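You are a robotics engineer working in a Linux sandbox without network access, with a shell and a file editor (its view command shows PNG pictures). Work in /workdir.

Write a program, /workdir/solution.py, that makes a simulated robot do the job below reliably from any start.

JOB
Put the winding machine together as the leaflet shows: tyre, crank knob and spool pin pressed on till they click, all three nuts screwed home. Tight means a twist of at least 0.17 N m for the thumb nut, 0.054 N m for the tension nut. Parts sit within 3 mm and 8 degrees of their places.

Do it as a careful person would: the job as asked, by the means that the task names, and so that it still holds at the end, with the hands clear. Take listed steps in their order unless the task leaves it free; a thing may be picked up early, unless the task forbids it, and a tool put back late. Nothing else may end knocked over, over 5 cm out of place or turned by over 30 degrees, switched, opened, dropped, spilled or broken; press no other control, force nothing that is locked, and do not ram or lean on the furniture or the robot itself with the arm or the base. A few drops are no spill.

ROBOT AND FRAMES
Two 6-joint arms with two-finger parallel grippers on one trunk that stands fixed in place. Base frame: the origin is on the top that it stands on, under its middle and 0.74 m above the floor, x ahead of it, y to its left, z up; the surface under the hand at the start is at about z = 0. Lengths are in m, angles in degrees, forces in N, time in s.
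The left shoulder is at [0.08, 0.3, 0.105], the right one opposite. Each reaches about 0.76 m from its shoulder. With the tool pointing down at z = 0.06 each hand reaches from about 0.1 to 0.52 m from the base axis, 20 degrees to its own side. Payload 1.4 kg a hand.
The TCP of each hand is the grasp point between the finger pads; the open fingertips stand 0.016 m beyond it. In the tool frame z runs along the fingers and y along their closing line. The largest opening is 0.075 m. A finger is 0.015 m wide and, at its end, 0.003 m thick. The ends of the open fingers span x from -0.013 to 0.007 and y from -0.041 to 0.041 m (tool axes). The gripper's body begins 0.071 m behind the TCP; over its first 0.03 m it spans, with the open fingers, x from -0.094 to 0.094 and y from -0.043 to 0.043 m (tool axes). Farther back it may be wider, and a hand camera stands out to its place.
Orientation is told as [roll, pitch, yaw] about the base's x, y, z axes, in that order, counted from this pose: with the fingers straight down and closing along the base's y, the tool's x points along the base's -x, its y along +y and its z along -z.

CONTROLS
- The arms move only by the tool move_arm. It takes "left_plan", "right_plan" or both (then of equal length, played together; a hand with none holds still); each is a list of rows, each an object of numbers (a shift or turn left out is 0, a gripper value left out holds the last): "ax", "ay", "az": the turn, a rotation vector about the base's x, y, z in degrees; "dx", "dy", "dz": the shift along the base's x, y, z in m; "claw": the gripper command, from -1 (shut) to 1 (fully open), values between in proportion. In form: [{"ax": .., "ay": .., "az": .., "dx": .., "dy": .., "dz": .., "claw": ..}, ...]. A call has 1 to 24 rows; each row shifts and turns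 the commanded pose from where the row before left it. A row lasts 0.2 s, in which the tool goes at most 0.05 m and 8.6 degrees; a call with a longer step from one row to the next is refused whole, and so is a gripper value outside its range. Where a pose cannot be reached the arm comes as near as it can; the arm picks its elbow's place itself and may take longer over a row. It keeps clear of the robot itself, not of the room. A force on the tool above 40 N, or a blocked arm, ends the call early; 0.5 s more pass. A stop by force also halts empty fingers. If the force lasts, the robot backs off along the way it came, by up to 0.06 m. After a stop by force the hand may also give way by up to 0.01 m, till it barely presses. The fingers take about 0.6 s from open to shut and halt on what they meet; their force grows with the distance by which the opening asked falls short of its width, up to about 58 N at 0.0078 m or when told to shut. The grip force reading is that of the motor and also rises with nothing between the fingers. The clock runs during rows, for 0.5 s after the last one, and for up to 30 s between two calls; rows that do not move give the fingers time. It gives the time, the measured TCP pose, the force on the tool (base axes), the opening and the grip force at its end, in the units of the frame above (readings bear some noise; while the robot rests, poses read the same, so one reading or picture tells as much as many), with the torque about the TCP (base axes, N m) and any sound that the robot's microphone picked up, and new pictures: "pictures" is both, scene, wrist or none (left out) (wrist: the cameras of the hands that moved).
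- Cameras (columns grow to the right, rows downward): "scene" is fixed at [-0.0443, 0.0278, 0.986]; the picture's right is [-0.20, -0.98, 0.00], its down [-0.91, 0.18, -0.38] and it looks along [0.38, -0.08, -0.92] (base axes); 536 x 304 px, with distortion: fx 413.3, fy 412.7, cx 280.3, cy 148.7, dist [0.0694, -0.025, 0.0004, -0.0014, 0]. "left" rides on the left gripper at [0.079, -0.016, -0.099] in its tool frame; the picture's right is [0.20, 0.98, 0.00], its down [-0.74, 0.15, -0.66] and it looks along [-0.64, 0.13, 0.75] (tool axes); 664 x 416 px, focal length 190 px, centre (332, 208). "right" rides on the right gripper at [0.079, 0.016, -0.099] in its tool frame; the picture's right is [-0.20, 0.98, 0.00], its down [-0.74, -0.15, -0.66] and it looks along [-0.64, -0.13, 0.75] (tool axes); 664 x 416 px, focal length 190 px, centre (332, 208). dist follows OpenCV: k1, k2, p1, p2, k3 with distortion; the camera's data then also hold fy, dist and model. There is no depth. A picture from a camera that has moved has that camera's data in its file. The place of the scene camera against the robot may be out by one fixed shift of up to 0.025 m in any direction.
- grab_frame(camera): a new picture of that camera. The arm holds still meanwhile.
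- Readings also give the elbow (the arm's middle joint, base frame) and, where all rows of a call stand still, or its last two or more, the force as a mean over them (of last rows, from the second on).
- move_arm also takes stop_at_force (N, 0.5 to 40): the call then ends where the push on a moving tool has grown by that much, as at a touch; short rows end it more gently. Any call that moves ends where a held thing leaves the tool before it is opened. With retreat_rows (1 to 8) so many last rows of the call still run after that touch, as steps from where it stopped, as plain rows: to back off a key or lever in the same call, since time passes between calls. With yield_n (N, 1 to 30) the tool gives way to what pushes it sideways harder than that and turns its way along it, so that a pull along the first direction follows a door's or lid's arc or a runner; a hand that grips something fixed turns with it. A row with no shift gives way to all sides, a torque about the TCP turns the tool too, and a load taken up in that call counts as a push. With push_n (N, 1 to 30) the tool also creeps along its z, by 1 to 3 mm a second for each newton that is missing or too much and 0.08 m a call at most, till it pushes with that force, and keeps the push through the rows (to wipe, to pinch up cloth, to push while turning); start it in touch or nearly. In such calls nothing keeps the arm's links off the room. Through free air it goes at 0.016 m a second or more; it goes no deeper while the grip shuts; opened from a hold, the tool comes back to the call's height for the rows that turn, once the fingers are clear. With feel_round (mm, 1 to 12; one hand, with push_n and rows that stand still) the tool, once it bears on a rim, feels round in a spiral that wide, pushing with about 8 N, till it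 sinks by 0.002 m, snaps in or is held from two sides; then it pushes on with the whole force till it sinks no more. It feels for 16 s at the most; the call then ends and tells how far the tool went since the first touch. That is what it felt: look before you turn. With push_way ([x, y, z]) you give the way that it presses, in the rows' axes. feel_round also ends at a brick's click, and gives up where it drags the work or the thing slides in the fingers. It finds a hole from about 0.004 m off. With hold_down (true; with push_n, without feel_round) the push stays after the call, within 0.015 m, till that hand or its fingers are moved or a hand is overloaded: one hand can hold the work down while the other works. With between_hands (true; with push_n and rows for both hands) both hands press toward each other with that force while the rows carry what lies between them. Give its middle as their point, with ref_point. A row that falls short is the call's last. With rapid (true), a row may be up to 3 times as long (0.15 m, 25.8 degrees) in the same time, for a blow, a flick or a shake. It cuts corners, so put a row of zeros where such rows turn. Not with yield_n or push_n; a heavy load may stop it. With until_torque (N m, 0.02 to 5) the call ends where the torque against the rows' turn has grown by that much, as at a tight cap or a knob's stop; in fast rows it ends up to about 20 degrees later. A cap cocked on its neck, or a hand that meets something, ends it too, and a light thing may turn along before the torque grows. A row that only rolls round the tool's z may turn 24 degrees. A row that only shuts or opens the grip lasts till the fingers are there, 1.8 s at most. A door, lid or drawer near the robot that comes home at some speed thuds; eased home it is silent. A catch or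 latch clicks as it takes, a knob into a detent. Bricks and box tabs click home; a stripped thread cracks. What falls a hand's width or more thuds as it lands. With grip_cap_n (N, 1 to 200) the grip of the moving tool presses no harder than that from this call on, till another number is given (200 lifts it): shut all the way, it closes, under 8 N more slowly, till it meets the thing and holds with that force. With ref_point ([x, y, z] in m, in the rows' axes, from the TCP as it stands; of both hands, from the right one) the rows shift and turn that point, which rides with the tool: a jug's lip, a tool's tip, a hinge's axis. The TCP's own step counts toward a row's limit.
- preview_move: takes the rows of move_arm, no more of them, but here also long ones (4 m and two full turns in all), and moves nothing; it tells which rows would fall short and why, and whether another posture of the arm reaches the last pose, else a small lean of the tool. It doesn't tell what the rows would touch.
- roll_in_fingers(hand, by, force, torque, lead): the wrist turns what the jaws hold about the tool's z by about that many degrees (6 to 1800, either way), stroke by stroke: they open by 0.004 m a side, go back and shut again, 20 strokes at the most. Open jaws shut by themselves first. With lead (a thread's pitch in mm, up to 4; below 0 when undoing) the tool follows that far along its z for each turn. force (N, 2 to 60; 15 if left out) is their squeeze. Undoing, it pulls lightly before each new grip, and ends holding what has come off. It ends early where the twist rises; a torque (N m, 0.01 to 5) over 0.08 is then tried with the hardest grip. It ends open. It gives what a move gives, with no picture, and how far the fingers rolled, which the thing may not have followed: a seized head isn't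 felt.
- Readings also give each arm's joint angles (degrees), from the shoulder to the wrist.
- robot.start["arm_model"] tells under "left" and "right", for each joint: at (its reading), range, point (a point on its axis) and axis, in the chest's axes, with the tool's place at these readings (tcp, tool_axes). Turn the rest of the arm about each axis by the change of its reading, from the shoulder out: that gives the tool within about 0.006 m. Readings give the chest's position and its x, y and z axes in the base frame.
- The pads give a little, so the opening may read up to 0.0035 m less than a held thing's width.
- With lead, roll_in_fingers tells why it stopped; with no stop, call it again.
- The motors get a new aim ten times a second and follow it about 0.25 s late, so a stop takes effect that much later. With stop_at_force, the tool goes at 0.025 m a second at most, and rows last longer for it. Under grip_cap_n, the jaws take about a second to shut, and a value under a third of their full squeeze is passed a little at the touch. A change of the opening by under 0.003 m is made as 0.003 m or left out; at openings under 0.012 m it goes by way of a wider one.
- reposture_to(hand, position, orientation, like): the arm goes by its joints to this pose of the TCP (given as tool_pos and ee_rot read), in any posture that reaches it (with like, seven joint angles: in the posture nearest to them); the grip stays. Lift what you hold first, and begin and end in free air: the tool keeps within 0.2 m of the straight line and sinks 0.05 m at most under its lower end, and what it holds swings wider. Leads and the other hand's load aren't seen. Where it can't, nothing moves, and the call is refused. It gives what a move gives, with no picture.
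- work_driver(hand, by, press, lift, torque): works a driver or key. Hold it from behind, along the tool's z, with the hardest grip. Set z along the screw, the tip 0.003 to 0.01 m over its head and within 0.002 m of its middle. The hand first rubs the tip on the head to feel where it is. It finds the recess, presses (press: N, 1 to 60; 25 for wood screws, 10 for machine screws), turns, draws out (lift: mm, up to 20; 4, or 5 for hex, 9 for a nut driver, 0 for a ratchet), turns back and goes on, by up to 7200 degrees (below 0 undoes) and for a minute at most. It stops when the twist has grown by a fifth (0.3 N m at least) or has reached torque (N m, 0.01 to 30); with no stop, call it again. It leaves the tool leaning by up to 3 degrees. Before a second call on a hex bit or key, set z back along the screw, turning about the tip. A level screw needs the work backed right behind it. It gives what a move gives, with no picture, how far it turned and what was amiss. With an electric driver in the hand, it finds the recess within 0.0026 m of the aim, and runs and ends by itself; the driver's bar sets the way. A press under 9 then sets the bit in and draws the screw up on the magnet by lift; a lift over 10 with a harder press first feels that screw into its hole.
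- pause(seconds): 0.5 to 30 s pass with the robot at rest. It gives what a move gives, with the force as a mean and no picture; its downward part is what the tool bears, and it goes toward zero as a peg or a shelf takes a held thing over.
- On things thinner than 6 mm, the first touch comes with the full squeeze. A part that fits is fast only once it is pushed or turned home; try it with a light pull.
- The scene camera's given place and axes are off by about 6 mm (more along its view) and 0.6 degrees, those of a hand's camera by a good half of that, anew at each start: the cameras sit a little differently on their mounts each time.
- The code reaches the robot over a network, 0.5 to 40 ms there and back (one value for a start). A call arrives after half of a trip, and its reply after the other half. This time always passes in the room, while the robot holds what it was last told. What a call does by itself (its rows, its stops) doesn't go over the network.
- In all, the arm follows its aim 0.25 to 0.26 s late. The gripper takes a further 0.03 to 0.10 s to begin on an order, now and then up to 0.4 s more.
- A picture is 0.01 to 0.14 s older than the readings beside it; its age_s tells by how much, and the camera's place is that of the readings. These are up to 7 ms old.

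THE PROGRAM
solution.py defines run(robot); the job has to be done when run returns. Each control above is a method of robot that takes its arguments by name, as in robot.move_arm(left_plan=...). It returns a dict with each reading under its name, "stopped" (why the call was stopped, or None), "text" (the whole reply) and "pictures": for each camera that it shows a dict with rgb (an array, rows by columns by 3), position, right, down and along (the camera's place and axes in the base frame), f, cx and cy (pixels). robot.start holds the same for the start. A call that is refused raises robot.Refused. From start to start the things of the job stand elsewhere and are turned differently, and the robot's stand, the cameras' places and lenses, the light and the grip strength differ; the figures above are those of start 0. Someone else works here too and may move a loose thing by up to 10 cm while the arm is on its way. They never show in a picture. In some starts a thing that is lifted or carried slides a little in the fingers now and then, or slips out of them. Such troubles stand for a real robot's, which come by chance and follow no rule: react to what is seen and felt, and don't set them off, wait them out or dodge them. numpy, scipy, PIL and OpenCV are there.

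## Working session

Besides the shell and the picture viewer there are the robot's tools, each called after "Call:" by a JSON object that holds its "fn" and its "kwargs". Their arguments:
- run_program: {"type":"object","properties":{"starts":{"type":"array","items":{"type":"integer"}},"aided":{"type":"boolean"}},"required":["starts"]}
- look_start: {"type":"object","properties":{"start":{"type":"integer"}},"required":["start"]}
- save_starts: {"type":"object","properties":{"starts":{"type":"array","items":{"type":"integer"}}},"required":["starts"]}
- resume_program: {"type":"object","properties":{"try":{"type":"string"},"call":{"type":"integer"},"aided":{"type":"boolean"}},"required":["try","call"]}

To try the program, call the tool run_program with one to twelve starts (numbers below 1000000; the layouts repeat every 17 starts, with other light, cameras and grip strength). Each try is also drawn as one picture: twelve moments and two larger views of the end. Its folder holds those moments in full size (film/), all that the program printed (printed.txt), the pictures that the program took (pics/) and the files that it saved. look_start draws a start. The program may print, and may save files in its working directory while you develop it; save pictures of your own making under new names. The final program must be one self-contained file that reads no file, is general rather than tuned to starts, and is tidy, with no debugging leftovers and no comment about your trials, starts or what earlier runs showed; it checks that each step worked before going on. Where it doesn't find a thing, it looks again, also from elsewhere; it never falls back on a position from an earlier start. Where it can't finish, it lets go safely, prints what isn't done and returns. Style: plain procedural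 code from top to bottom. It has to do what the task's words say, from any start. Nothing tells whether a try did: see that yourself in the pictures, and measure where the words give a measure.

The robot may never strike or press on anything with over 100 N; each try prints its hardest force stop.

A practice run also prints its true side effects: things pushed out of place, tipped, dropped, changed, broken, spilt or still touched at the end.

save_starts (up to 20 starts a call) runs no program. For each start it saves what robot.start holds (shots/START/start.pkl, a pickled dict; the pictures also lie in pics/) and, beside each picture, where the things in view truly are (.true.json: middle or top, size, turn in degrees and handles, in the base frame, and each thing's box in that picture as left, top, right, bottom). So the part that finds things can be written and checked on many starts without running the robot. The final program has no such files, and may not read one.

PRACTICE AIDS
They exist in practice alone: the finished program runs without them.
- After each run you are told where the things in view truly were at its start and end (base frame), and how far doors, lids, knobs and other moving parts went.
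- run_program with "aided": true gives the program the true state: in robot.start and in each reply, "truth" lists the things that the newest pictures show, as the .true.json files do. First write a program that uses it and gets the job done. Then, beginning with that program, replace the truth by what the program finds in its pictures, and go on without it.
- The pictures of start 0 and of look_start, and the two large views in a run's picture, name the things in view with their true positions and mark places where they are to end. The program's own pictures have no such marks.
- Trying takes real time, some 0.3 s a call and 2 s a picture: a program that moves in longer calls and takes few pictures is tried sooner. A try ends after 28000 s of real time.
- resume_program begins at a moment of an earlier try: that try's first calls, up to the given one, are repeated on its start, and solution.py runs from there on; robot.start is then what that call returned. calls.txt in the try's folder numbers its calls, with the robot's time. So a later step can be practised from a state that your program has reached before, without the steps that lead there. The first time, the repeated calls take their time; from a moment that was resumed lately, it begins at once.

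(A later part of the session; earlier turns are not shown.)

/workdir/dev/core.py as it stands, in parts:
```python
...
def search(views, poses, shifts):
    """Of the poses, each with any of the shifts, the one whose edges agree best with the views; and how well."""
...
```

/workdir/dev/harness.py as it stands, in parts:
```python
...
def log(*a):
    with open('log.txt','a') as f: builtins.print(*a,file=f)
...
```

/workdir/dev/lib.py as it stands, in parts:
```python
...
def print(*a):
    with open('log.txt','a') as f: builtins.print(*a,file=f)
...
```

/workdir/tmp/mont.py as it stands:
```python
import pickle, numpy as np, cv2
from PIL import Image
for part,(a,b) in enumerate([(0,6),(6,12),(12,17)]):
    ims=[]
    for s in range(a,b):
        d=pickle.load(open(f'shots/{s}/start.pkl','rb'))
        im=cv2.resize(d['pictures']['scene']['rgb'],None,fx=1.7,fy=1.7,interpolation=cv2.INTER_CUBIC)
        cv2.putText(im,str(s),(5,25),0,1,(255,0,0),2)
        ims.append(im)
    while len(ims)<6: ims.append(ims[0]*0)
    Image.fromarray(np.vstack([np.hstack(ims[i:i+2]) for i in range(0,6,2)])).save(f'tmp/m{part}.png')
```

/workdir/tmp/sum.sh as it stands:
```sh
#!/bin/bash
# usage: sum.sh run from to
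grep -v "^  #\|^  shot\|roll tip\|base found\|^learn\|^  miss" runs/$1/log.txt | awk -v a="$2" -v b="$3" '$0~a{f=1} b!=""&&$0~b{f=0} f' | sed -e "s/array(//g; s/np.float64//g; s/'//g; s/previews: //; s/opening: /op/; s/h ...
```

```bash
cd /workdir; awk '/===== thumb nut sim 629/{f=1} f' runs/028_start46/log.txt | grep -v "^  shot\|roll tip" | cut -c1-190 | sed -n 38,130p; grep -n "GRIPS\|TWISTS" -A6 src/p2_shapes.py src/p8_plan.py | head -40
```

```text
  first push to 7.7
  #510 t667.1 r  n12 d[0. 0. 0.] {'push_n': 6, 'push_way': [-0.013001134313613714, -0.0020815507562256443, -0.9999133150693656]}-> p[207.  -14.   73.7] F[0 1 8] T[-0.01, -0.02, 0.03] w24.0 g
  pushed to 7.1 (want < 7.5 of 11.4) [ 0.  -0.8  7.1  1.3 -0.5 -0.1]
  #511 t667.9 r  n1 d[0.1 0.  6.6] -> p[206.8 -14.1  74. ] F[-2 -2  2] T[-0.04, -0.01, 0.04] w24.0 g26  
  #512 t669.8 r  n5 d[0. 0. 0.] {'until_torque': 0.07}-> p[204.5 -11.5  71.9] F[2 5 5] T[-0.21, -0.06, 0.11] w24.0 g28  
  #513 t670.5 r  n1 d[0.1 0.  4.3] -> p[204.5 -11.7  71.9] F[0 1 1] T[-0.17, 0.17, 0.06] w24.0 g28  
  #514 t671.8 r  n1 d[0. 0. 0.] c32 -> p[205.8 -12.5  71.3] F[ 0 -1  0] T[0.03, -0.02, 0.04] w32.0 g0  
  #515 t674.3 r  n10 d[0. 0. 0.] c32 -> p[208.4 -14.3  68.5] F[2 3 0] T[0.01, -0.01, -0.08] w32.0 g0  
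  #516 t675.1 r  n1 d[-2.   2.4 -3.1] -> p[206.5 -13.1  66.2] F[-1 -6 -2] T[0.06, -0.04, 0.05] w32.0 g0  
  #517 t677.0 r  n1 d[0. 0. 0.] c0 {'grip_cap_n': 12}-> p[206.8 -11.2  66.5] F[ 0 -1  1] T[0.03, 0.03, 0.01] w24.0 g14  
  #518 t680.5 r  n9 d[0. 0. 0.] {'until_torque': 0.07}-> p[205.5 -11.9  68.1] F[3 2 5] T[-0.11, -0.02, 0.09] w24.0 g14  
  #519 t683.2 r  n10 d[0. 0. 0.] c32 -> p[206.7 -11.3  66.4] F[-1 -1  0] T[-0.02, -0.07, -0.05] w31.2 g0  
  #520 t684.4 r  n1 d[0. 0. 0.] c0 {'grip_cap_n': 12}-> p[205.9 -11.2  65.9] F[2 0 2] T[0.07, 0.03, 0.0] w24.4 g11  
  #521 t687.5 r  n9 d[0. 0. 0.] {'until_torque': 0.07}-> p[205.5 -12.   67.5] F[ 2  2 -1] T[0.11, -0.16, 0.1] w24.4 g11  
  #522 t690.3 r  n10 d[0. 0. 0.] c32 -> p[207.9 -12.4  66.2] F[2 6 1] T[-0.1, -0.06, -0.02] w31.2 g0  
  #523 t691.0 r  n1 d[-2.   0.7 -0.7] -> p[204.7 -12.1  65.5] F[1 1 1] T[-0.03, -0.03, 0.03] w31.2 g0  
  #524 t692.4 r  n1 d[0. 0. 0.] c0 {'grip_cap_n': 12}-> p[204.5 -10.4  65.5] F[ 2  2 -1] T[-0.08, 0.06, 0.03] w24.0 g9  
  #525 t696.3 r  n9 d[0. 0. 0.] {'until_torque': 0.07}-> p[206.9 -13.7  66.3] F[-1 -2  0] T[0.02, -0.19, 0.06] w24.0 g8  
  #526 t699.0 r  n10 d[0. 0. 0.] c32 -> p[204.9 -11.9  64.8] F[0 4 0] T[-0.02, -0.02, -0.07] w32.0 g0  
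  #527 t700.2 r  n1 d[0. 0. 0.] c0 {'grip_cap_n': 12}-> p[204.  -10.2  64. ] F[1 1 0] T[-0.03, 0.11, 0.0] w24.0 g7  
  #528 t703.7 r  n9 d[0. 0. 0.] {'until_torque': 0.07}-> p[206.4 -13.5  65.6] F[3 3 2] T[-0.03, -0.09, 0.07] w24.0 g8  
  #529 t706.5 r  n10 d[0. 0. 0.] c32 -> p[205.  -11.7  64.6] F[-1 -3 -1] T[-0.01, -0.06, -0.06] w31.2 g0  
  #530 t707.8 r  n1 d[0. 0. 0.] c0 {'grip_cap_n': 12}-> p[204.3 -10.5  64.6] F[0 1 0] T[-0.03, 0.05, -0.02] w24.4 g10  
  #531 t711.4 r  n9 d[0. 0. 0.] {'until_torque': 0.07}-> p[205.4 -12.7  66.2] F[4 2 2] T[-0.02, -0.06, 0.12] w24.4 g10  
  #532 t714.4 r  n10 d[0. 0. 0.] c32 -> p[205.2 -10.9  65.2] F[2 6 1] T[-0.06, 0.07, -0.09] w31.2 g0  
  #533 t715.6 r  n1 d[0. 0. 0.] c0 {'grip_cap_n': 12}-> p[204.7 -10.4  64.4] F[0 0 1] T[-0.03, 0.01, -0.03] w24.4 g10  
  #534 t719.1 r  n9 d[0. 0. 0.] {'until_torque': 0.07}-> p[205.4 -12.5  66.2] F[6 5 2] T[-0.1, -0.02, 0.09] w24.0 g10  
  #535 t721.8 r  n10 d[0. 0. 0.] c32 -> p[203.1 -10.3  65.2] F[2 5 0] T[-0.09, 0.05, -0.05] w31.2 g0  
  #536 t722.6 r  n1 d[ 2.9 -1.2  0.3] -> p[204.9 -11.3  64.6] F[0 2 1] T[-0.03, 0.01, 0.0] w31.2 g0  
  #537 t723.9 r  n1 d[0. 0. 0.] c0 {'grip_cap_n': 12}-> p[205.  -10.9  64.9] F[-1  0  0] T[0.05, -0.06, -0.05] w23.6 g15  
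  #538 t727.5 r  n9 d[0. 0. 0.] {'until_torque': 0.07}-> p[207.5 -13.6  66.6] F[2 1 3] T[0.09, -0.2, 0.11] w23.6 g15  
  #539 t730.2 r  n10 d[0. 0. 0.] c32 -> p[207.  -11.3  65.3] F[1 2 1] T[0.07, 0.06, -0.08] w31.6 g0  
  #540 t731.4 r  n1 d[0. 0. 0.] c0 {'grip_cap_n': 12}-> p[206.8 -11.2  64.8] F[1 2 0] T[0.09, -0.01, 0.06] w24.0 g9  
  #541 t734.9 r  n9 d[0. 0. 0.] {'until_torque': 0.07}-> p[205.  -11.7  66.4] F[2 4 2] T[0.1, -0.15, 0.08] w24.0 g9  
  #542 t737.6 r  n10 d[0. 0. 0.] c32 -> p[207.9 -13.7  64.7] F[-1  1  0] T[0.03, 0.01, -0.06] w31.2 g0  
  #543 t738.4 r  n1 d[-1.9  2.1  1. ] -> p[204.7 -11.8  65.4] F[-2 -5 -3] T[0.03, -0.01, -0.04] w31.2 g0  
  #544 t739.7 r  n1 d[0. 0. 0.] c0 {'grip_cap_n': 12}-> p[205.5 -10.8  66.1] F[-1 -2  0] T[0.14, -0.06, -0.01] w24.4 g11  
  #545 t743.1 r  n9 d[0. 0. 0.] {'until_torque': 0.07}-> p[204.3 -11.8  67.6] F[4 4 4] T[-0.19, 0.03, 0.06] w24.4 g12  
  #546 t745.8 r  n10 d[0. 0. 0.] c32 -> p[206.1 -10.   67.2] F[2 4 0] T[-0.09, 0.03, -0.06] w31.2 g0  
  #547 t747.2 r  n1 d[0. 0. 0.] c0 {'grip_cap_n': 12}-> p[204.9 -10.7  67.4] F[-1 -1  0] T[-0.04, 0.01, -0.02] w24.0 g10  
  #548 t750.7 r  n9 d[0. 0. 0.] {'until_torque': 0.07}-> p[205.5 -13.2  68.3] F[2 2 2] T[0.0, -0.11, 0.07] w24.0 g8  
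  #549 t753.5 r  n10 d[0. 0. 0.] c32 -> p[206.  -10.7  65.8] F[2 5 2] T[-0.11, -0.01, -0.09] w32.0 g0  
  #550 t754.8 r  n1 d[0. 0. 0.] c0 {'grip_cap_n': 12}-> p[205.5 -10.8  65.5] F[ 0 -2  0] T[0.02, -0.02, 0.06] w24.0 g7  
  #551 t758.4 r  n9 d[0. 0. 0.] {'until_torque': 0.07}-> p[224.1  -3.7  64.9] F[-1 -1  0] T[0.02, -0.1, 0.02] w0.0 g41 stopped in row 7 (right hand): the held thing left the tool; the comman
  #552 t760.7 r  n8 d[0. 0. 0.] c32 -> p[203.5  18.2  64.5] F[-5  7  3] T[0.0, -0.04, -0.22] w32.0 g0  
  #553 t761.5 r  n1 d[  2.2 -29.9   0.9] -> p[204.   15.6  64.1] F[-7 12  0] T[0.11, -0.15, -0.19] w31.6 g0  
  #554 t762.2 r  n1 d[  2.3 -27.5   1.1] -> p[207.1  12.4  64.3] F[-8 10 -3] T[0.26, -0.11, -0.1] w31.2 g0  
  #555 t763.2 r  n1 d[0. 0. 0.] c0 {'grip_cap_n': 50}-> p[203.4  -2.7  63.5] F[-6 11  0] T[0.05, -0.08, -0.06] w0.0 g41  
  #556 t764.1 r  n1 d[0. 0. 0.] c32 -> p[208.   10.7  65. ] F[-6 10 -2] T[0.11, -0.04, -0.1] w31.2 g0  
  #557 t765.1 r  n2 d[ 0.3  0.  22. ] -> p[222.7 -48.   83. ] F[1 3 0] T[0.14, 0.08, 0.08] w32.0 g0  
  #558 t766.8 r  n6 d[-14.3  57.8   4.3] -> p[209.9  -5.8  92.5] F[-1 -4 -3] T[0.05, -0.06, -0.06] w32.0 g0  
  base found 0.66 [ 3.  -7.  -1.9 -0.3  0.1  1.1]
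SEEN thumb nut merit 0.45 [ 0.  -0.8 -2.8] true [ 82. -23.] y110 t0 z[42, 56] [-73. -22.] y81 t0 z[42, 56]
  #560 t767.9 r  n2 d[0. 0. 0.] c32 -> p[209.2  -3.5  93.3] F[3 5 0] T[-0.09, 0.03, -0.07] w32.0 g0  
  #561 t768.8 r  n1 d[ -3.6  -8.3 -28.2] -> p[206.3 -11.3  71.6] F[-2  2  4] T[-0.02, -0.07, -0.1] w32.0 g0  
  #562 t769.5 r  n1 d[-0.3 -0.8 -7.4] -> p[206.2 -11.2  71.2] F[0 2 8] T[-0.17, 0.0, -0.06] w32.0 g0  
  #563 t771.8 r  n1 d[0. 0. 0.] c0 {'grip_cap_n': 12}-> p[206.5 -14.8  71.3] F[ 0 -2  5] T[-0.1, 0.01, 0.01] w0.4 g0  
  #564 t772.8 r  n1 d[0. 0. 0.] c32 -> p[208.1  -4.3  71.7] F[0 0 5] T[-0.01, 0.06, -0.01] w31.2 g0  
  #565 t773.7 r  n2 d[ 0.3  0.  22. ] -> p[206.7 -12.5  81.1] F[-3 -5 -2] T[0.06, -0.08, -0.01] w31.2 g0  
  #566 t774.7 r  n2 d[ 2.   8.1 12.8] -> p[208.8  -5.8  90.5] F[-1  1 -1] T[0.01, 0.06, 0.04] w31.2 g0  
  base found 0.70 [ 2.4 -1.7  0.1  0.7 -0.7 -0. ]
SEEN thumb nut merit 0.52 [0.8 0.8 0.4] true [ 82. -23.] y110 t0 z[42, 56] [-73. -22.] y81 t0 z[42, 56]
  #568 t775.8 r  n2 d[0. 0. 0.] c32 -> p[208.8  -6.1  90.5] F[ 0 -1 -1] T[0.01, 0.04, 0.03] w31.2 g0  
  #569 t776.5 r  n1 d[ -2.6  -5.8 -24.8] -> p[207.  -10.6  71.8] F[-2 -4  2] T[0.03, 0.01, 0.02] w31.2 g0  
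  #570 t777.3 r  n1 d[-0.9 -1.6 -7.4] -> p[207.2 -10.9  71.5] F[0 0 7] T[-0.1, 0.05, 0.02] w31.2 g0  
  #571 t779.6 r  n1 d[0. 0. 0.] c0 {'grip_cap_n': 12}-> p[207.8 -15.6  71. ] F[-2 -2  5] T[-0.12, -0.05, -0.03] w0.0 g3  
  #572 t780.5 r  n1 d[0. 0. 0.] c32 -> p[209.3  -3.7  71.6] F[-1 -1  5] T[-0.03, 0.01, -0.03] w32.0 g0  
  #573 t781.5 r  n2 d[ 0.3  0.  22. ] -> p[205.4 -13.2  82.4] F[-1 -2 -1] T[0.05, -0.06, 0.04] w32.0 g0  
  #574 t782.4 r  n2 d[ 4.2  9.6 12. ] -> p[209.5  -4.3  92.9] F[0 4 1] T[-0.09, -0.03, -0.06] w32.0 g0  
  base found 0.69 [ 3.1 -1.   0.2  0.6 -0.3 -0.1]
SEEN thumb nut merit 0.64 [0.8 0.  0.4] true [ 82. -23.] y110 t0 z[42, 56] [-73. -22.] y81 t0 z[42, 56]
  #576 t783.5 r  n1 d[0. 0. 0.] c42 -> p[208.3  -3.8  92.9] F[1 1 0] T[-0.01, 0.01, -0.03] w42.0 g0  
  #577 t788.9 r  n24 d[  66.6 -345.3   68. ] -> p[ 276.9 -349.7  163.5] F[-2  2 -3] T[-0.09, -0.04, -0.02] w42.0 g0  
  #578 t790.0 r  n2 d[-16.9 -21.7   3.3] -> p[ 258.6 -371.1  165.5] F[-4  2 -4] T[-0.04, -0.01, 0.06] w42.0 g0  
  #579 t790.9 l  n1 d[0. 0. 0.] c45 -> p[280.7 381.5 165.5] F[0 0 0] T[-0.03, -0.01, -0.02] w45.2 g0  
  #580 t791.7 l  n1 d[-2.   0.8 -4.7] -> p[279.4 382.5 161.9] F[ 2 -1  3] T[0.01, 0.03, 0.07] w45.2 g0  
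Not done: thumb nut, disc, disc, tension nut, crank, knob, spool pin, bobbin, spool
END sim 792 real 1143 cpu 60 rss 245
src/p8_plan.py:3:GRIPS = {'spindle': (11.9, 26, 8, 30), 'tyre': (25.7, 5.5, 3.5, 6), 'wheel': (17.7, 28, 10, 45), 'spacer': (15.3, 14, 6, 25),
src/p8_plan.py-4-         'bar': (30, 4, 3.5, 55), 'thumb nut': (23.5, 9.3, 5, 25), 'disc': (26, 3, 4, 25), 'tension nut': (21.2, 9.3, 5, 25),
src/p8_plan.py-5-         'crank': (19.2, 4.5, 3.5, 40), 'knob': (16.6, 19, 6, 50), 'spool pin': (19.8, 7, 5, 50), 'bobbin': (20, 6, 5.5, 15),
src/p8_plan.py-6-         'spool': (27.8, 8, 6.5, 20), 'shaft': (5.9, 26, 6, 30), 'crank pin': (6, 14.5, 4.5, 40),
src/p8_plan.py-7-         'knob ends': (26.5, 13.9, 6, 20), 'spacer ends': (19, 10, 5.5, 20)}
src/p8_plan.py-8-# How much higher (mm) a part comes to sit in the fingers than the pictures before the grasp suggest.
src/p8_plan.py-9-GRIP_CREEP = 1.1
--
src/p8_plan.py:12:TWISTS = {'thumb nut': (0.35, 50), 'tension nut': (0.18, 35)}
src/p8_plan.py-13-HAND_BLOCKS = [(-71, box(-95, 95, -44, 44)), (-62, box(-62, 20, -68, 68))]
src/p8_plan.py-14-HAND = shape(*[loft((-150, outline), (z, outline), step=200) for z, outline in HAND_BLOCKS])
src/p8_plan.py-15-HAND_CORNERS = np.array([(x, y, z) for front, outline in HAND_BLOCKS for x, y in outline for z in (front, -130)]) * MM
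src/p8_plan.py-16-FINGER_CORNERS = np.array([(x, y, z) for z, far, near, _, thick in FINGER_SECTIONS[1:] for x in (far, (far + near) / 2, near)
src/p8_plan.py-17-                           for y in (0, thick)]) * MM
src/p8_plan.py-18-
--
src/p8_plan.py:80:        _, height, bite, _ = GRIPS[grip]
src/p8_plan.py-81-        point, endwise = np.array([CRANK_THROW * (grip == 'crank pin'), 0, height]) * MM, grip.endswith('ends')
src/p8_plan.py-82-        for spin, lean in product(range(0, 360, 180 if grip in KEYED else 15), (-90, 90) if endwise else range(-180, 180, 5)):
src/p8_plan.py-83-            spun = pose @ frame(R=turn(Z, spin))
src/p8_plan.py-84-            R = spun[:3, :3] @ turn(Y, -lean) @ turn(Z, 90 * endwise) @ DOWN
src/p8_plan.py-85-            slant, sideways = np.degrees(np.arccos(np.clip(-R[2, 2], -1, 1))), abs(np.degrees(np.arcsin(np.clip(R[2, 1], -1, 1))))
src/p8_plan.py-86-            roll = wrapped(np.degrees(np.arctan2(-R[0, 1], R[1, 1])) - ahead)
--
src/p8_plan.py:98:    (width, _, bite, _), best = GRIPS[way['grip']], None
src/p8_plan.py-99-    for aside, less in product((0, 4, 7), (0, 1, 2.2, 3.5)):
src/p8_plan.py-100-        tool, cost = way['tool'] @ frame(np.array([aside, 0, -less]) * MM), 0.4 * less + (2.5 + aside / 5) * (aside > 0)
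src/p8_plan.py-101-        on_pads = bite - less + 4 * abs(tool[2, 0]) > 2.2 and aside < 3.3 + 0.88 * (bite - less)
src/p8_plan.py-102-        if 4.5 - cost > least and on_pads and in_bounds(raised(tool, -rise / MM), (width + 8) * MM):
src/p8_plan.py-103-            room, gap = max((min(clearance(cloud, tool, width * MM, (width + 2 * gap) * MM), gap / 2 + 1), gap) for gap in (3, 4.5, 7))
src/p8_plan.py-104-            merit = room - cost - 3 * (room < 0.5) - 3 * (room < -0.6)
--
src/p8_plan.py:121:        tool, width = way['tool'], GRIPS[way['grip']][0] * MM
src/p8_plan.py-122-        if 4.5 - way['cost'] <= most or previews > 30:
src/p8_plan.py-123-            break
src/p8_plan.py-124-        if not in_bounds(raised(tool, 3.5 - rise / MM), width + 8 * MM):
src/p8_plan.py-125-            continue
src/p8_plan.py-126-        q, short = posture(arm, tool)
src/p8_plan.py-127-        failures = sum(np.linalg.norm(twist_between(tool, other) * [1, 1, 1, 0.04, 0.04, 0.04]) < 0.016 for other in thing['shunned'])
```

```bash
cd /workdir; cat src/p5_move.py; awk '/===== thumb nut/{f=1} f' runs/028_start37/log.txt | grep "base found"
```

```text
ROW_KEYS = ('dx', 'dy', 'dz', 'ax', 'ay', 'az')
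# Balls round the left hand's camera, body and finger rails that the middle of the upper arm stays out of (tool frame, mm).
HAND_BALLS = np.array([(76, -21, -114, 71), (-44, 0, -120, 70), (-5, 42, -47, 73), (-5, -42, -47, 73)])


def pointing(place, yaw, lean=0):
    """A tool pose with the fingers down and the camera looking toward the yaw; a lean swings the tips that way."""
    return frame(place, turn(Z, yaw) @ turn(Y, -lean) @ DOWN)


def bearing_from(arm, place):
    x, y = (place - arm['points'][0])[:2]
    return np.degrees(np.arctan2(y, x))


def posture(arm, T):
    """Joint angles for a pose, and by how many degrees the tool's bearing falls short (180 if its place does)."""
    q, miss = solve(arm, T, np.radians([arm['axes'][0, 2] * bearing_from(arm, T[:3, 3]), 20, 100, 60, 90, 0]))
    return q, np.degrees(np.linalg.norm(miss[3:])) if np.linalg.norm(miss[:3]) < 4 * MM else 180


def claw(width):
    return float(np.clip(width / 0.0375 - 1, -1, 1))


def send(arm, rows, **options):
    """Plays rows, and keeps track of the pose that they command."""
    for k in range(0, len(rows), 24):
        reply = take_readings(cell['robot'].move_arm(**{arm['hand'] + '_plan': rows[k:k + 24]}, **options))
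        short = re.search(r'as far as the arm can: row (\d+)', reply['text'])
        for row in rows[k:k + (int(short[1]) if short else 24)]:
            step = [row.get(key, 0) for key in ROW_KEYS]
            arm['aim'] = nudged(arm['aim'], np.r_[step[:3], np.radians(step[3:])])
        if reply['stopped'] or 'now the measured one' in reply['text']:
            arm['aim'] = arm['reading']
        if reply['stopped'] or short:
            break
    return reply


def row_between(A, B):
    step = twist_between(A, B)
    return dict(zip(ROW_KEYS, np.r_[step[:3], np.degrees(step[3:])].tolist()))


def rows_needed(arm, start, end):
    """The step between two postures, in rows."""
    step = twist_between(chain(arm, start)[0], chain(arm, end)[0])
    return max(np.linalg.norm(step[:3]) / 0.049, np.linalg.norm(step[3:]) / np.radians(8.5))


def sweep(arm, start, end, pace):
    """Postures from one to another, a row apart: round the arm's foot, the height changing evenly."""
    foot = true_chain(arm, start)[1][0]
    ends = [true_chain(arm, q)[0] for q in (start, end)]
    polar = np.array([[np.hypot(*(T[:2, 3] - foot[:2])), np.arctan2(*(T[1::-1, 3] - foot[1::-1])), T[2, 3]] for T in ends])
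    way = np.linalg.norm((polar[1] - polar[0]) * [1, polar[:, 0].max(), 1])
    count = int(np.ceil(max(way / pace, np.linalg.norm(twist_between(*ends)[3:]) / np.radians(7.5), 0.01)))
    for _ in range(4):
        path = [start]
        for share in np.arange(1, count) / count:
            q = start + share * (end - start)
            radius, angle, height = polar[0] + share * (polar[1] - polar[0])
            place = foot[0] + radius * np.cos(angle), foot[1] + radius * np.sin(angle), height
            path.append(solve(arm, frame(place, true_chain(arm, q)[0][:3, :3]), q)[0])
        steps = list(zip(path, path[1:] + [end]))
        longest = max(rows_needed(arm, *step) for step in steps)
        if longest < 1:
            break
        count = int(count * min(longest, 1.3)) + 1
    return [q for a, b in steps for q in np.linspace(a, b, 2 if rows_needed(arm, a, b) < 1 else int(abs(b - a).sum() / 0.06) + 2)[1:]]


def rows_through(arm, goals, pace=0.045):
    """The rows that take the tool through poses, each reached as nearly as the arm can."""
    path = [joints_now(arm)]
    for T in goals:
        path += path[-1:] * (len(path) > 1) + sweep(arm, path[-1], posture(arm, T)[0], pace)
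    poses = [chain(arm, q)[0] for q in path]
    return [row_between(*pair) for pair in zip(poses, poses[1:])]


def glide(arm, goals, pace=0.045, width=None, **options):
    rows = rows_through(arm, goals, pace)
    if width is not None:
        rows[0]['claw'] = claw(width)
    return send(arm, rows, **options)


def elbow_room(arm, q):
    """How far (mm) the hand and its camera stay from the arm's own foot and upper arm."""
    tool, joints, _ = chain(arm, q)
    centres, gaps = carry(tool, HAND_BALLS[:, :3] * [1, arm['side'], 1] * MM), []
    for start, end, girth in ((joints[0] * [1, 1, 0], joints[0], 24), (joints[1], joints[2], 0)):
        along = np.clip((centres - start) @ (end - start) / np.sum((end - start) ** 2), 0, 1)
        gaps.append(np.linalg.norm(centres - start - np.outer(along, end - start), axis=1) / MM - HAND_BALLS[:, 3] - girth)
    return np.min(gaps)


def wrist_is_free(arm, q):
    """Whether the wrist keeps off all that stands on the table, and off the leaflet that leans back behind the trays."""
    joints = true_chain(arm, q)[1][3:]
    centres = np.vstack([joints, joints[:2].mean(0)])
    to_leaflet = min(0.906 * (0.03 + 0.466 * centre[2] - beyond_trays(centre)) for centre in centres)
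    return to_leaflet > 0.05 and np.linalg.norm(outline_points(solids())[::3, None] - centres, axis=2).min() > 0.055


def reachable(arm, T, rise=0):
    """Whether the arm gets to a pose and some way (mm) above it, and keeps clear of the robot there."""
    bearing = bearing_from(arm, T[:3, 3])
    (q, short), (above, more) = posture(arm, T), posture(arm, raised(T, rise))
    if short > 1.5 or more > 7 or not wrist_is_free(arm, q):
        return False
    easy = posture(arm, pointing(polar(arm, np.clip(arm['side'] * bearing, -60, 60), 0.3, 0.1), bearing))[0]
    poses = [chain(arm, angles)[0] for angles in (joints_now(arm), easy, above, q)]
    reply = cell['robot'].preview_move(**{arm['hand'] + '_plan': [row_between(*pair) for pair in zip(poses, poses[1:])]})
    return not re.search('[23]', str(reply.get(arm['hand'] + ' hand would fall short', '')).split('(')[0])


def raised(T, mm):
    return shift_of(Z * mm * MM) @ T


def polar(arm, bearing, radius, height):
    """A place round the arm's foot; bearings count away from the other arm."""
    return np.r_[(arm['points'][0] + radius * turn(Z, bearing * arm['side'])[:, 0])[:2], height]


def radius_from(arm, place):
    return np.linalg.norm((place - arm['points'][0])[..., :2], axis=-1)


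def shift_of(way):
    return frame(np.array(way, float))


def aloft(arm, T, height):
    """A pose lifted to a height, and moved away from the arm's foot as far as it needs there."""
    T = raised(T, (height - T[2, 3]) / MM)
    for _ in range(8):
        if radius_from(arm, T[:3, 3]) > 0.175 or elbow_room(arm, posture(arm, T)[0]) > 28:
            break
        T = shift_of(12 * MM * turn(Z, bearing_from(arm, T[:3, 3]))[:, 0]) @ T
    return T


def travel(arm, T, height=0.11, **options):
    """Goes to a pose by way of a safe height."""
    goals = [aloft(arm, pose, height) for pose in (tool_now(arm), T) if pose[2, 3] < height - 3 * MM]
    return glide(arm, goals + [T], **options)


def arrive(arm, T, within=1.0 * MM, tries=4):
    """Corrects the last move until the tool is there."""
    for _ in range(tries):
        miss = twist_between(tool_now(arm), T)
        if np.linalg.norm(miss * [1, 1, 0.6, 0.04, 0.04, 0.02]) < within:
            break
        if glide(arm, [T])['stopped']:
            break
    return np.linalg.norm(twist_between(tool_now(arm), T)[:3]) < 3 * within


def set_jaws(arm, width, **options):
    return send(arm, [dict(claw=claw(width))], **options)


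def push(arm, force, rows, way=-Z, **options):
    """Creeps straight on, downward unless told otherwise, until the tool bears on something with a force."""
    here = joints_now(arm)
    ahead = solve(arm, shift_of(20 * MM * way) @ tool_now(arm), here)[0]
    way = unit(chain(arm, ahead)[0][:3, 3] - chain(arm, here)[0][:3, 3])
    return send(arm, rows, push_n=force, push_way=way.tolist(), **options)


def ease_off(arm):
    """Takes the push out of the arm, without lifting the tool."""
    height = tool_now(arm)[2, 3]
    for _ in range(4):
        if arm['force'][2] < 2.5 or tool_now(arm)[2, 3] > height + 5 * MM:
            break
        glide(arm, [raised(tool_now(arm), 0.8 * arm['force'][2])], 0.01)


def go_up(arm, mm):
    above = raised(tool_now(arm), mm)
    glide(arm, [above], 0.012)
    if tool_now(arm)[2, 3] < above[2, 3] - 5 * MM and posture(arm, above)[1] < 10:
        glide(arm, [above], 0.012)


def wrist_roll(arm):
    """How far (degrees) the last joint has rolled the tool about its own z, which is clockwise from behind."""
    return np.degrees(arm['q'][5]) * np.sign(arm['axes'][5] @ arm['tool'][:3, 2])


def roll_to(arm, angle, pace=23.5, width=None, **options):
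    """Rolls the wrist alone to an angle, after setting the jaws."""
    before, by = arm['reading'][:3, 2], angle - wrist_roll(arm)
    if before @ arm['aim'][:3, 2] < np.cos(np.radians(4)):
        arm['aim'] = arm['reading']
    count = int(abs(by) / pace) + 1
    rows = [dict(zip(ROW_KEYS[3:], (arm['aim'][:3, 2] * by / count).tolist()))] * count
    reply = send(arm, ([] if width is None else [dict(claw=claw(width))]) + rows, **options)
    # A roll about a wrong axis tips the tool, which tells where the commanded axis really lies.
    if width is not None and abs(by) > 90:
        arm['aim'] = nudged(arm['aim'], np.r_[0, 0, 0, cross(before, arm['reading'][:3, 2]) / 2])
    print('  roll tip', np.degrees(cross(before, arm['reading'][:3, 2])), 'lag', np.degrees(cross(arm['reading'][:3, 2], arm['aim'][:3, 2])), 'roll %.0f' % wrist_roll(arm))  #D
    return reply


def still(count):
    return [{} for _ in range(int(np.clip(count, 1, 24)))]
  base found 0.73 [-0.6 -0.9  1.9 -1.7  0.2  0.1]
  base found 0.72 [ 0.6 -6.7 -1.2 -1.2  0.5  2. ]
  base found 0.78 [ 1.2  0.6  0.2 -1.5 -0.4  0.4]
  base found 0.75 [ 0.6  0.7  0.1 -1.3 -0.3  0.3]
```

```bash
cd /workdir; cat > tmp/nuts.py <<'E'
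import re,glob,sys
for d in sorted(glob.glob('runs/025_*')+glob.glob('runs/028_*')):
    try: t=open(d+'/log.txt').read()
    except: continue
    for sec in t.split('===== ')[1:]:
        if 'nut' not in sec[:12]: continue
        out=''
        for l in sec.split('\n'):
            if 'pushed to' in l: out+=' [%s]'%l.split()[2]
            if 'until_torque' in l:
                g=re.search(r' g(\d+)',l); th=re.search(r"until_torque': ([\d.]+)",l)[1]
                st='L' if 'left the tool' in l else ('!' if 'stopped' in l else '')
                out+=' %s%s%s'%('F' if float(th)>0.1 else '',g[1] if g else '?',st)
            if l.startswith('SEEN'): out+=' S'
        print(d[5:],sec[:5],out)
E
python tmp/nuts.py
```

```text
025_start0 thumb  [5.1] 25 15 8 12 11 15 15 10 11 9 8 9! F43! S
025_start0 thumb  [5.0] 22 11 10 9 10 9 8 11 14 10 14 11! F44! S
025_start0 tensi  [3.2] 23 12 15 16 9 15 7 14 15 8 15 12! F34! S
025_start1 thumb  [9.3] [6.5] 22 15 16 8 12 12 12 11 10 11 11! F47! S
025_start1 thumb  [5.4] 23 8 15 9 14 10 12 9 12 14 10 8! F46! S
025_start1 tensi  [3.3] 21 8 16 7 11 15 15 8 15 15 9! F34! S
025_start10 thumb  [5.3] 24 11 16 9 10 11 11 14 12 12 8 10! F46! S
025_start10 thumb  [4.7] 24 11 16 8 11 12 11 10 8 14 15 10! F45! S
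025_start10 tensi  [4.8] 23 11 14 9 15 8 9 12 9 8 15 11! F33! S
025_start11 thumb  [5.6] 21 8 12 13 9 14 10 8 12 14 10 10! F50! S
025_start11 thumb  [4.6] 22 15 12 12 10 8 14 12 13 12 8 13! F45! S
025_start11 tensi  [4.6] 22 8 14 10 7 14 7 11 8 15 9 14! F32! S
025_start13 thumb  [4.8] 26 8 9 7 16 7 10 10 10 10 9 7! F53! S
025_start13 thumb  [4.5] 21 14 14 13 12 9 10 8 10 12 14 13! F53! S
025_start13 tensi  [3.4] 26 14 13 8 13 13 9 15 8 14 15 7! F32! S
025_start14 thumb  [5.4] 22 15 9 9 8 12 10 15 10 8 9 11! F42! S
025_start14 thumb  [6.0] 22 16 10 12 9 13 9 12 8 12 13 9! F45! S
025_start14 tensi  [11.3] [11.9] [5.9] 22 9 15 9 14 8 14 7 15 13 8 8! F33! S
025_start15 thumb  [4.6] 22 12 15 9 14 10 10 12 14 11 14 12! F45! S
025_start15 thumb  [10.8] [12.5] [11.5] [5.6] 24 14 9 12 14 13 9 13 10 10 9 8! F50! S
025_start15 tensi  [5.7] 23 15 13 14 15 8 10 16 8 15 10 8! F32! S
025_start16 thumb  [4.4] 26 15 15 8 14 11 13 15 14 14 11 10! F53! S
025_start16 thumb  [4.8] 27 14 10 14 7 10 15 7 11 11 9 7! F53! S
025_start16 tensi  [4.4] 21 15 8 14 14 7 14 8 12 15 14 10! F31! S
025_start2 thumb  [4.4] 23 15 8 11 12 12 12 8 12 13 10! F47! S
025_start2 thumb  [5.1] 25 15 8 13 12 10 8 12 10 7 13 9! F47! S
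025_start2 tensi  [4.8] 23 8 16 7 16 8 15 8 15 8 15 8 14! F34! S
025_start4 thumb  [5.8] 25 12 8 7 7 13 9 12 11 11 7 13! F51! S
025_start4 thumb  [10.1] [3.5] 23 S S S [6.1] 25 13 9 14 13 11 8 13 9 12 9 8! F51! S
025_start4 tensi  [5.3] 24 13 7 14 12 14 7 14 13 12 14 13! F30! S
025_start6 thumb  [4.8] 24 15 8 12 11 10 12 9 15 12 9 11! F47! S
025_start6 thumb  [12.7] [6.7] 23 13 9 11 11 13 10 9 12 10 9 9! F46! S
025_start6 tensi  [4.0] 26 10 12 13 16 8 13 11 12 13 12 12! F35! S
025_start9 thumb  [4.8] 22 12 14 11 14 12 8 10 14 12 9 12! F50! S
025_start9 thumb  [5.4] 21 12 12 12 12 8 14 9 11 13 14 13! F47! S
025_start9 tensi  [4.6] 21 15 11 8 14 8 14 11 10 10 11! F32! S
028_start35 thumb  [5.3] 25 12 8 11 12 12 10 8 11 8 10 13 11 3! F44! S
028_start35 thumb  [5.9] 24 10 8 12 8 12 13 9 8 9 10 10! F44! S
028_start35 tensi  [3.4] 22 7 14 11 10 12 10 8 15 8 13 11! F30! S
028_start37 thumb  [5.0] 26 12 15 14 8 11 8 14 8 11 11 0L S S S
028_start38 thumb  [6.8] 24 13 8 15 8 10 12 13 11 10 14 13! F51! S
028_start38 thumb  [9.0] [14.7] [9.0] [14.7] [18.4] [17.2] [18.8] [16.2] [7.8] [15.6] [15.8] [14.4] [13.3] [11.8] [13.3] [5.6] 25 13 14 14 13 12 8 13 13 8 9 8! F51! S
028_start38 tensi  [5.8] 23 14 14 7 13 13 13 14 14 14 9 9! F29! S
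028_start39 thumb  [11.6] [5.5] 22 12 8 12 10 10 7 13 9 8 11 8! F45! S
028_start39 thumb  [4.9] 24 11 12 13 13 11 12 16 9 12 11 10! F46! S
028_start39 tensi  [4.6] 22 11 12 13 10 9 15 8 14 15 9 11! F33! S
028_start40 thumb  [5.0] 23 14 9 13 14 10 12 8 12 15 10 9! F47! S
028_start40 thumb  [7.2] 23 13 9 9 9 8 9 8 9 8 10 9! F46! S
028_start40 tensi  [3.9] 25 13 9 16 9 10 16 14 16 10 10 12! F35! S
028_start41 thumb  [5.4] 23 7 16 8 12 15 13 10 10 16 8 9! F48! S
028_start41 thumb  [6.1] 22 12 12 10 12 9 9 16 10 12 10 13! F48! S
028_start41 tensi  [3.7] 22 8 10 16 12 11 12 7 11 8 9! F34! S
028_start42 thumb  [5.0] 25 14 8 10 9 13 9 10 8 14 7 11! F51! S
028_start42 thumb  [5.5] 24 13 13 10 8 8 7 8 8 13 13 9! F51! S
028_start42 tensi  [3.5] 26 13 12 14 13 14 14 12 13 12 11 12 13! F30! S
028_start44 thumb  [5.9] 24 10 14 12 9 14 14 7 13 8 8 10! F46! S
028_start44 thumb  [6.8] 22 S S S [5.2] 24 8 12 12 14 12 9 10 12 8 12 10! F44! S
028_start44 tensi  [4.7] 23 9 12 15 12 11 8 9 12 8 9 11! F34! S
028_start46 thumb  [5.3] 27 15 12 10 8 16 15 15 7 11 11 13 9! F54! S
028_start46 thumb  [10.6] [7.1] 28 14 11 8 8 10 10 15 9 12 8 41L S S S
028_start47 thumb  [5.2] 27 14 14 9 9 15 8 11 14 9 9 10! F53! S
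028_start47 thumb  [11.6] [12.5] [4.4] 22 15 8 12 14 13 15 7 11 10 9 9! F53! S
028_start47 tensi  [9.8] [5.5] 26 8 8 12 12 9 14 14 8 14 8 12! F32! S
028_start48 thumb  [11.4] [7.0] 22 8 13 8 8 13 14 9 13 8 12 11! F45! S
028_start48 thumb  [5.5] 22 13 13 10 13 12 11 12 13 15 9 8! F45! S
028_start48 tensi  [6.9] 22 7 14 15 13 12 14 12 8 14 16 13! F33! S
```

```bash
cd /workdir; cat > tmp/knobs.py <<'E'
import re,glob,sys
for d in sorted(glob.glob('runs/025_*')+glob.glob('runs/028_*')):
    try: t=open(d+'/log.txt').read()
    except: continue
    for sec in t.split('===== ')[1:]:
        if not sec.startswith(sys.argv[1]): continue
        out=''; held=''
        for l in sec.split('\n'):
            if 'HELD' in l: held=re.sub(r' +',' ',re.sub(r'(\.\d)\d+',r'\1',l[26:]))
            if 'crank merit' in l:
                m=re.search(r'\] true (.*) z',l); out+=' {%s}'%(m[1].split(']')[1] if m else '?')
            if l.startswith('TRY') and '(0, 0)' in l and out.count('H')==0: out+=' H'+held
            if 'first push' in l: out+=' [%s]'%l.split()[3]
            if 'pushed to' in l: out+='>%s'%l.split()[2]
            if 'PRESS' in l: out+=' P'+','.join(x[:4] for x in l.split()[1:4])
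            if l.startswith('SEEN'): out+=' S'+l.split(']')[0].split()[-1][:4]+' '+l.split('true')[1]
        print(d[5:],out[:330])
E
python tmp/knobs.py knob; grep -n "crank\|knob" src/p2_shapes.py; grep -n "CRANK_THROW\|POSTS =" -A1 src/p2_shapes.py | head; sed -n 1,79p src/p2_shapes.py | grep -n "wheel" 
```

```text
025_start0  { y-2 t1} H64 [ 1.6 -0.4 28.1] axis [-1.7 -0.7] [3.8] P19,22,1 P0,None,1>-0.1 S-2.8  [ 55. -23.] y-62 t5 z[57, 86]
025_start1  { y-3 t3} H48 [-1.2 -1. 26.9] axis [ 0.3 -0.1] [4.6] P19,22,1 P0,None,1>0.5 S-1.6  [ 55. -24.] y-44 t5 z[56, 86]
025_start10  { y-1 t1} H53 [-1. -0.5 26.8] axis [ 0.4 -0.5] [-1.2] P19,22,0 P19,30,1 P0,None,1>-3.4 S0.  [ 55. -26.] y-79 t5 z[57, 86]
025_start11  { y4 t3} H68 [-0.5 -0.2 27.5] axis [-0.2 -0.3] [4.8] P19,22,1 P0,None,1>-0.4 S-1.2  [ 56. -21.] y-171 t5 z[57, 86]
025_start13 
025_start14  { y3 t5} H67 [ 1.3 -0.4 27.8] axis [-2. -0.2] [2.1] P19,22,1 P0,None,1>-4.5 S2.  [ 56. -24.] y-45 t6 z[57, 87]
025_start15  { y4 t6} H58 [-0.6 -1.7 28.7] axis [-0.2 -0.7] [6.0]>6.0 { y4 t10} [3.1] P19,22,0 P19,30,1 P0,None,1>-5.3 S5.6  [ 58. -20.] y-80 t13 z[56, 87] S1.2  [ 55. -19.] y-79 t5 z[57, 86]
025_start16  { y-1 t1} H63 [-1. -0.4 26.9] axis [-0.3 -0.6] [-1.0] P19,22,1 P0,None,1>-5.2 S4.  [ 57. -24.] y-76 t11 z[56, 88] S-0.4  [ 56. -23.] y-75 t5 z[57, 86]
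025_start2  { y4 t4} H66 [-0.5 -0.3 26.7] axis [-0. -0.] [4.9] P19,22,0 P19,30,0 P22,30,0 P0,None,0>-1.6 { y13 t4} [-8.0]>-8.0 { y14 t13} [0.0] P19,22,1 P0,None,1>-0.5 S0.  [ 54. -16.] y114 t5 z[57, 86]
025_start4  { y1 t5} H67 [-1.2 -0.8 27.6] axis [-0.6 -0.1] [0.8] P19,22,1 P0,None,1>-0.1 S-0.4  [ 54. -21.] y-146 t5 z[57, 86]
025_start6  { y5 t4} H56 [ 0.1 -1. 27.3] axis [-1.6 -0.2] [1.0] P19,22,1 P0,None,1>-5.4 S4.8  [ 57. -18.] y-152 t12 z[56, 88] S0.  [ 55. -19.] y-152 t5 z[57, 86]
025_start9  { y2 t3} H69 [ 0.3 -0.4 27.4] axis [-1.1 -0.7] [5.1] P19,22,1 P0,None,1>1.2 S0.  [ 55. -19.] y86 t5 z[57, 86] S3.2  [ 55. -19.] y86 t5 z[57, 86] S0.4  [ 55. -19.] y86 t5 z[57, 86]
028_start35  { y-4 t6} H58 [-1.3 -4.3 27.2] axis [1.4 0.1] [6.3]>6.3 { y1 t0} [8.5]>8.5 { y-4 t13} [4.3]>4.3 { y-4 t25} [8.5]>8.5 { y-4 t25} [7.9]>7.9 { y-4 t25} [8.8]>8.8 { y-4 t25} [5.5]>5.5 { y-5 t17} [8.4]>8.4 { y-5 t25} [5.7]>5.7 { y-4 t25} [9.4]>9.4 { y-5 t27} [4.7]>4.7 { y-5 t27} [6.3]>6.3 { y-5 t27} [5.4]>5.4 { y-5 t27} [4.8]>4.8 { 
028_start38  { y2 t4} H67 [ 2.3 -0.6 27.7] axis [-0.3 -0.8] [2.6] P19,22,1 P0,None,1>2.4 S-0.4  [ 55. -22.] y35 t5 z[57, 86]
028_start39  { y-1 t1} H70 [ 0.2 -0.8 27.8] axis [-0.8 0.3] [-0.2] P19,22,1 P0,None,1>-3.2 S0.4  [ 55. -26.] y169 t6 z[56, 87]
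028_start40  { y1 t2} H64 [ 0.4 -0.3 27.3] axis [-0.5 -0.3] [0.8] P19,22,1 P0,None,1>-3.9 S0.8  [ 56. -20.] y-123 t5 z[57, 87]
028_start41  { y2 t1} H61 [-0. -0.8 27. ] axis [-0.7 0.2] [0.4] P19,22,1 P0,None,1>-0.1 S0.8  [ 56. -20.] y-4 t5 z[57, 86]
028_start42  { y2 t2} H57 [ 1.4 -0.9 27.5] axis [1.7 0. ] [7.7]>7.7 { y5 t9} [8.2]>8.2 { y6 t15} [4.8]>4.8 { y6 t25} [4.5]>4.5 { y6 t25} [7.7]>7.7 { y6 t25} [4.5]>4.5 { y6 t25} [7.9]>7.9 { y6 t25} [4.4]>4.4 { y6 t25} [7.9]>7.9 { y6 t25} [8.1]>8.1 { y6 t25} [3.7] P19,22,0 P19,30,1 P0,None,1>-0.3 S9.2  [ 63. -13.] y-70 t33 z[48, 83] S10.4  [ 
028_start44  { y1 t5} H56 [ 0.4 -1. 28.5] axis [ 0.4 -0.2] [0.7] P19,22,1 P0,None,1>-0.6 S3.2  [ 55. -22.] y56 t5 z[57, 86] S0.4  [ 56. -21.] y56 t5 z[57, 86]
028_start47  { y-1 t1} H73 [ 1.2 -0.8 28. ] axis [-0.9 -0.1] [0.1] P19,22,1 P0,None,1>0.4 S-2.4  [ 55. -24.] y73 t5 z[57, 86]
028_start48  { y-2 t2} H64 [ 0. -0.9 27.2] axis [-0.1 -0.4] [5.2]>5.2 { y-4 t8} [3.0] P19,22,1 P0,None,1>-5.1 S1.2  [ 56. -25.] y169 t6 z[57, 87]
61:    'crank': shape(loft((0.2, CRANK_OUTLINE), (8.9, CRANK_OUTLINE)), square_bore(4.55, 8.9),
63:    'knob': turned((3.9, 0.4), (6.5, 0.4), (6.8, 5.6), (8.35, 14), (8.2, 23), (5.7, 27.4), (0, 27.4), (0, 10), (3.9, 10)),
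77:           'thumb nut': ((-0.15, 0.22, 0.95), (0.7, 0.18, 0.4)), 'disc': METAL, 'tension nut': DARK, 'crank': DARK,
78:           'knob': ((0.12, 0.19, 0.31), (0.35, 0.12, 0.12)), 'spool pin': WHITE, 'bobbin': METAL,
1:POSTS = dict(first=(-71.9, -22), second=(82, -22), spindle=(-25.5, -22), wheel=(26.1, -22), tension=(-44.9, 38), stub=(55, 42))
2-DECK = 13
--
47:CRANK_THROW = 27.9
48-BAR_HOLES = dict(first=(-76.9, 3.2), spindle=(-30.6, 6.35), wheel=(21, 9.35), second=(76.9, 3.2))
--
62:                   lathe([(0, 8.9), (3, 8.9), (3, 17.8), (2, 19), (0, 19)], (CRANK_THROW, 0))),
63-    'knob': turned((3.9, 0.4), (6.5, 0.4), (6.8, 5.6), (8.35, 14), (8.2, 23), (5.7, 27.4), (0, 27.4), (0, 10), (3.9, 10)),
1:POSTS = dict(first=(-71.9, -22), second=(82, -22), spindle=(-25.5, -22), wheel=(26.1, -22), tension=(-44.9, 38), stub=(55, 42))
11:             post('first', 2.9, 53), post('second', 2.9, 53), post('spindle', 2.8, 29.2), post('wheel', 2.8, 29.2), post('stub', 2.8, 21.2),
48:BAR_HOLES = dict(first=(-76.9, 3.2), spindle=(-30.6, 6.35), wheel=(21, 9.35), second=(76.9, 3.2))
53:    'wheel': shape(lathe([(0, 0.3), (37.7, 0.3), (37.7, 11.4), (31.8, 11.4), (31.8, 5.3), (11.7, 5.3), (8.85, 8.7), (8.85, 35.6), (0, 35.6)]),
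76:COLOURS = {'spindle': METAL, 'tyre': DARK, 'wheel': ((-0.5, 0.85, 0.06), (0.5, 0.3, 0.2)), 'spacer': DARK, 'bar': WHITE,
```

```bash
cd /workdir; tmp/sum.sh 028_start42 "===== knob" "===== spool pin" 200 | grep -v ahead | tail -16; ls runs/028_start42/ runs/028_start42/sh | head -30; grep -n "shot" runs/028_start42/log.txt | awk -F: '$1>0' | sed -n '1,3p'; awk '/===== knob/{f=1} f' runs/028_start42/log.txt | grep "shot\|TRY" | head -30 | cut -c1-60
```

```text
REST ([308.8, 98.7, -0.4]), (6.50e-06), [ 0., 0., -1.]))
LOOK knob [(0.51, [312.3, 96.9, 15.2]), 0), (0.38, [310.6, 96.1, 18.3]), 0)] true [313. 96. 14.] t0
PICK knob merit 0.36 [-0.5 0.6 -0.2] {cost: 0.0, d1.0, lean: 0.0, op30.6, merit: 4.5, room: 4.5, aside: 0.0, less: 0.0, hv23.9, rise: 1.7, elbow: 132.5, 1.0} yaw -45
 HELD merit 0.44 found 0.61 [ 0.9 -0.4 27.7] axis [-0.1 -0.3]
 HELD merit 0.45 found 0.62 [ 1.2 -0.7 27.5] axis [0.1 0.2]
 crank merit 0.38 found 0.47 yaw 4.1 [ 52.4 -18.8 64.1] true [ 41. -20.] y6 t25 z[42, 78]
TRY knob (0, 0) start [-0.2 0.4 0.2 0.1 -0.1 0.1]
 first push to 3.7
 PRESS 19 22 0 [ 0.4 -2.8 2.9 -11.6 -4.5 -0.3]
 PRESS 19 30 1 [ -1.7 2.9 -5.6 -12.2 -4.8 -0.3]
 PRESS 0 None 1 [-1.4 3.1 -0.3 1. 0.1 0.1]
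 pushed to -0.3 (want < 4.0 of 10.0) [-1.1 2.6 -0.3 0.7 -0.1 0.3]
SEEN knob merit 0.30 [0.8 0.8 9.2] true [ 63. -13.] y-70 t33 z[48, 83]
SEEN knob merit 0.14 [ 0.8 0.8 10.4] true [ 64. -12.] y-67 t30 z[48, 83]
SEEN knob merit -0.03 [-0.8 0.8 14.8] true [ 64. -12.] y-67 t30 z[48, 83]
SEEN knob merit 0.02 [-0.4 -0.8 -2.8] true [ 64. -12.] y-67 t30 z[48, 83]
runs/028_start42/:
before118.pkl
before142.pkl
before177.pkl
before205.pkl
before231.pkl
before252.pkl
before276.pkl
before347.pkl
before415.pkl
before444.pkl
before469.pkl
before535.pkl
before562.pkl
before755.pkl
before823.pkl
before848.pkl
calls.txt
cell.pkl
film
film.png
log.txt
pics
printed.txt
sh
solution.py

runs/028_start42/sh:
000.pkl
000.png
1:  shot 0 l
2:  shot 1 r
4:  shot 2 l
  shot 129 l
  shot 130 l
  shot 131 l
  shot 132 l
  shot 133 l
  shot 134 l
  shot 135 l
  shot 136 l
  shot 137 l
  shot 138 l
  shot 139 l
  shot 140 l
  shot 141 l
TRY knob (0, 0) start [-0.   0.2 -0.6 -0.1  0.   0.2]
  shot 142 l
TRY knob (0, 0) start [ 0.6 -1.   1.  -0.4 -0.2 -0.1]
  shot 143 l
TRY knob (-1.3, 0) start [-0.1  0.4 -0.  -0.7 -0.3 -0.2]
  shot 144 l
TRY knob (1.3, 0) start [ 0.  -0.   0.1  0.1 -0.   0.1]
  shot 145 l
TRY knob (0, 1.5) start [ 0.1  0.6 -0.2  0.3  0.1  0.1]
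  shot 146 l
TRY knob (0, -1.5) start [ 0.3  0.1 -0.4  0.2  0.1  0.2]
  shot 147 l
TRY knob (-2.7, 0) start [-0.6  0.  -0.2  0.1 -0.  -0.1]
  shot 148 l
TRY knob (2.7, 0) start [-0.5  0.2  0.4  0.   0.2  0.1]
  shot 149 l
TRY knob (0, 3) start [-0.2 -0.6  0.2  0.1 -0.  -0.1]
```

```bash
cd /workdir; cat dev/mont.py | head -30; python dev/mont.py 028_start42 3 70 3 141 142 143 144 146 155; sed -n 55,62p src/p2_shapes.py; grep -n "CRANK_OUTLINE =" src/p2_shapes.py
```

```text
import sys;sys.path.insert(0,'/workdir/dev')
from viz import *
# usage: mont.py run cols half k n1 n2 ...   crops round the fingertips
d=sys.argv[1]; cols,half,k=int(sys.argv[2]),int(sys.argv[3]),float(sys.argv[4]); ims=[];lab=[]
for n in sys.argv[5:]:
    dd=d
    if ':' in n: dd,n=n.split(':')
    im=cv2.imread('/workdir/runs/%s/sh/%03d.png'%(dd,int(n)))[::-1,::-1,::-1]
    if half: im=im[max(0,228-half):228+half,332-half:332+half]
    ims.append(cv2.resize(im,None,fx=k,fy=k,interpolation=cv2.INTER_CUBIC)); lab.append(n)
sheet(ims,cols,'/workdir/tmp/a.png',lab)
    'spacer': turned((3.2, 0.5), (7.65, 0.5), (7.65, 19.5), (3.2, 19.5)),
    'bar': shape(loft((0.25, box(-90.9, 90.9, -15, 15)), (7.8, box(-90.9, 90.9, -15, 15)), step=2.5),
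                 *[bore(radius, 7.8, (x, 0)) for x, radius in BAR_HOLES.values()]),
    'thumb nut': nut(11.75, 8.4, 2.9),
    'disc': turned((4.5, 0), (10.7, 0), (13, 3), (10.7, 6), (4.5, 6), (3.6, 5), (3.6, 1)),
    'tension nut': nut(10.6, 7.3, 2.5),
    'crank': shape(loft((0.2, CRANK_OUTLINE), (8.9, CRANK_OUTLINE)), square_bore(4.55, 8.9),
                   lathe([(0, 8.9), (3, 8.9), (3, 17.8), (2, 19), (0, 19)], (CRANK_THROW, 0))),
46:CRANK_OUTLINE = CRANK_HALF + [(x, -y) for x, y in CRANK_HALF[::-1]]
```

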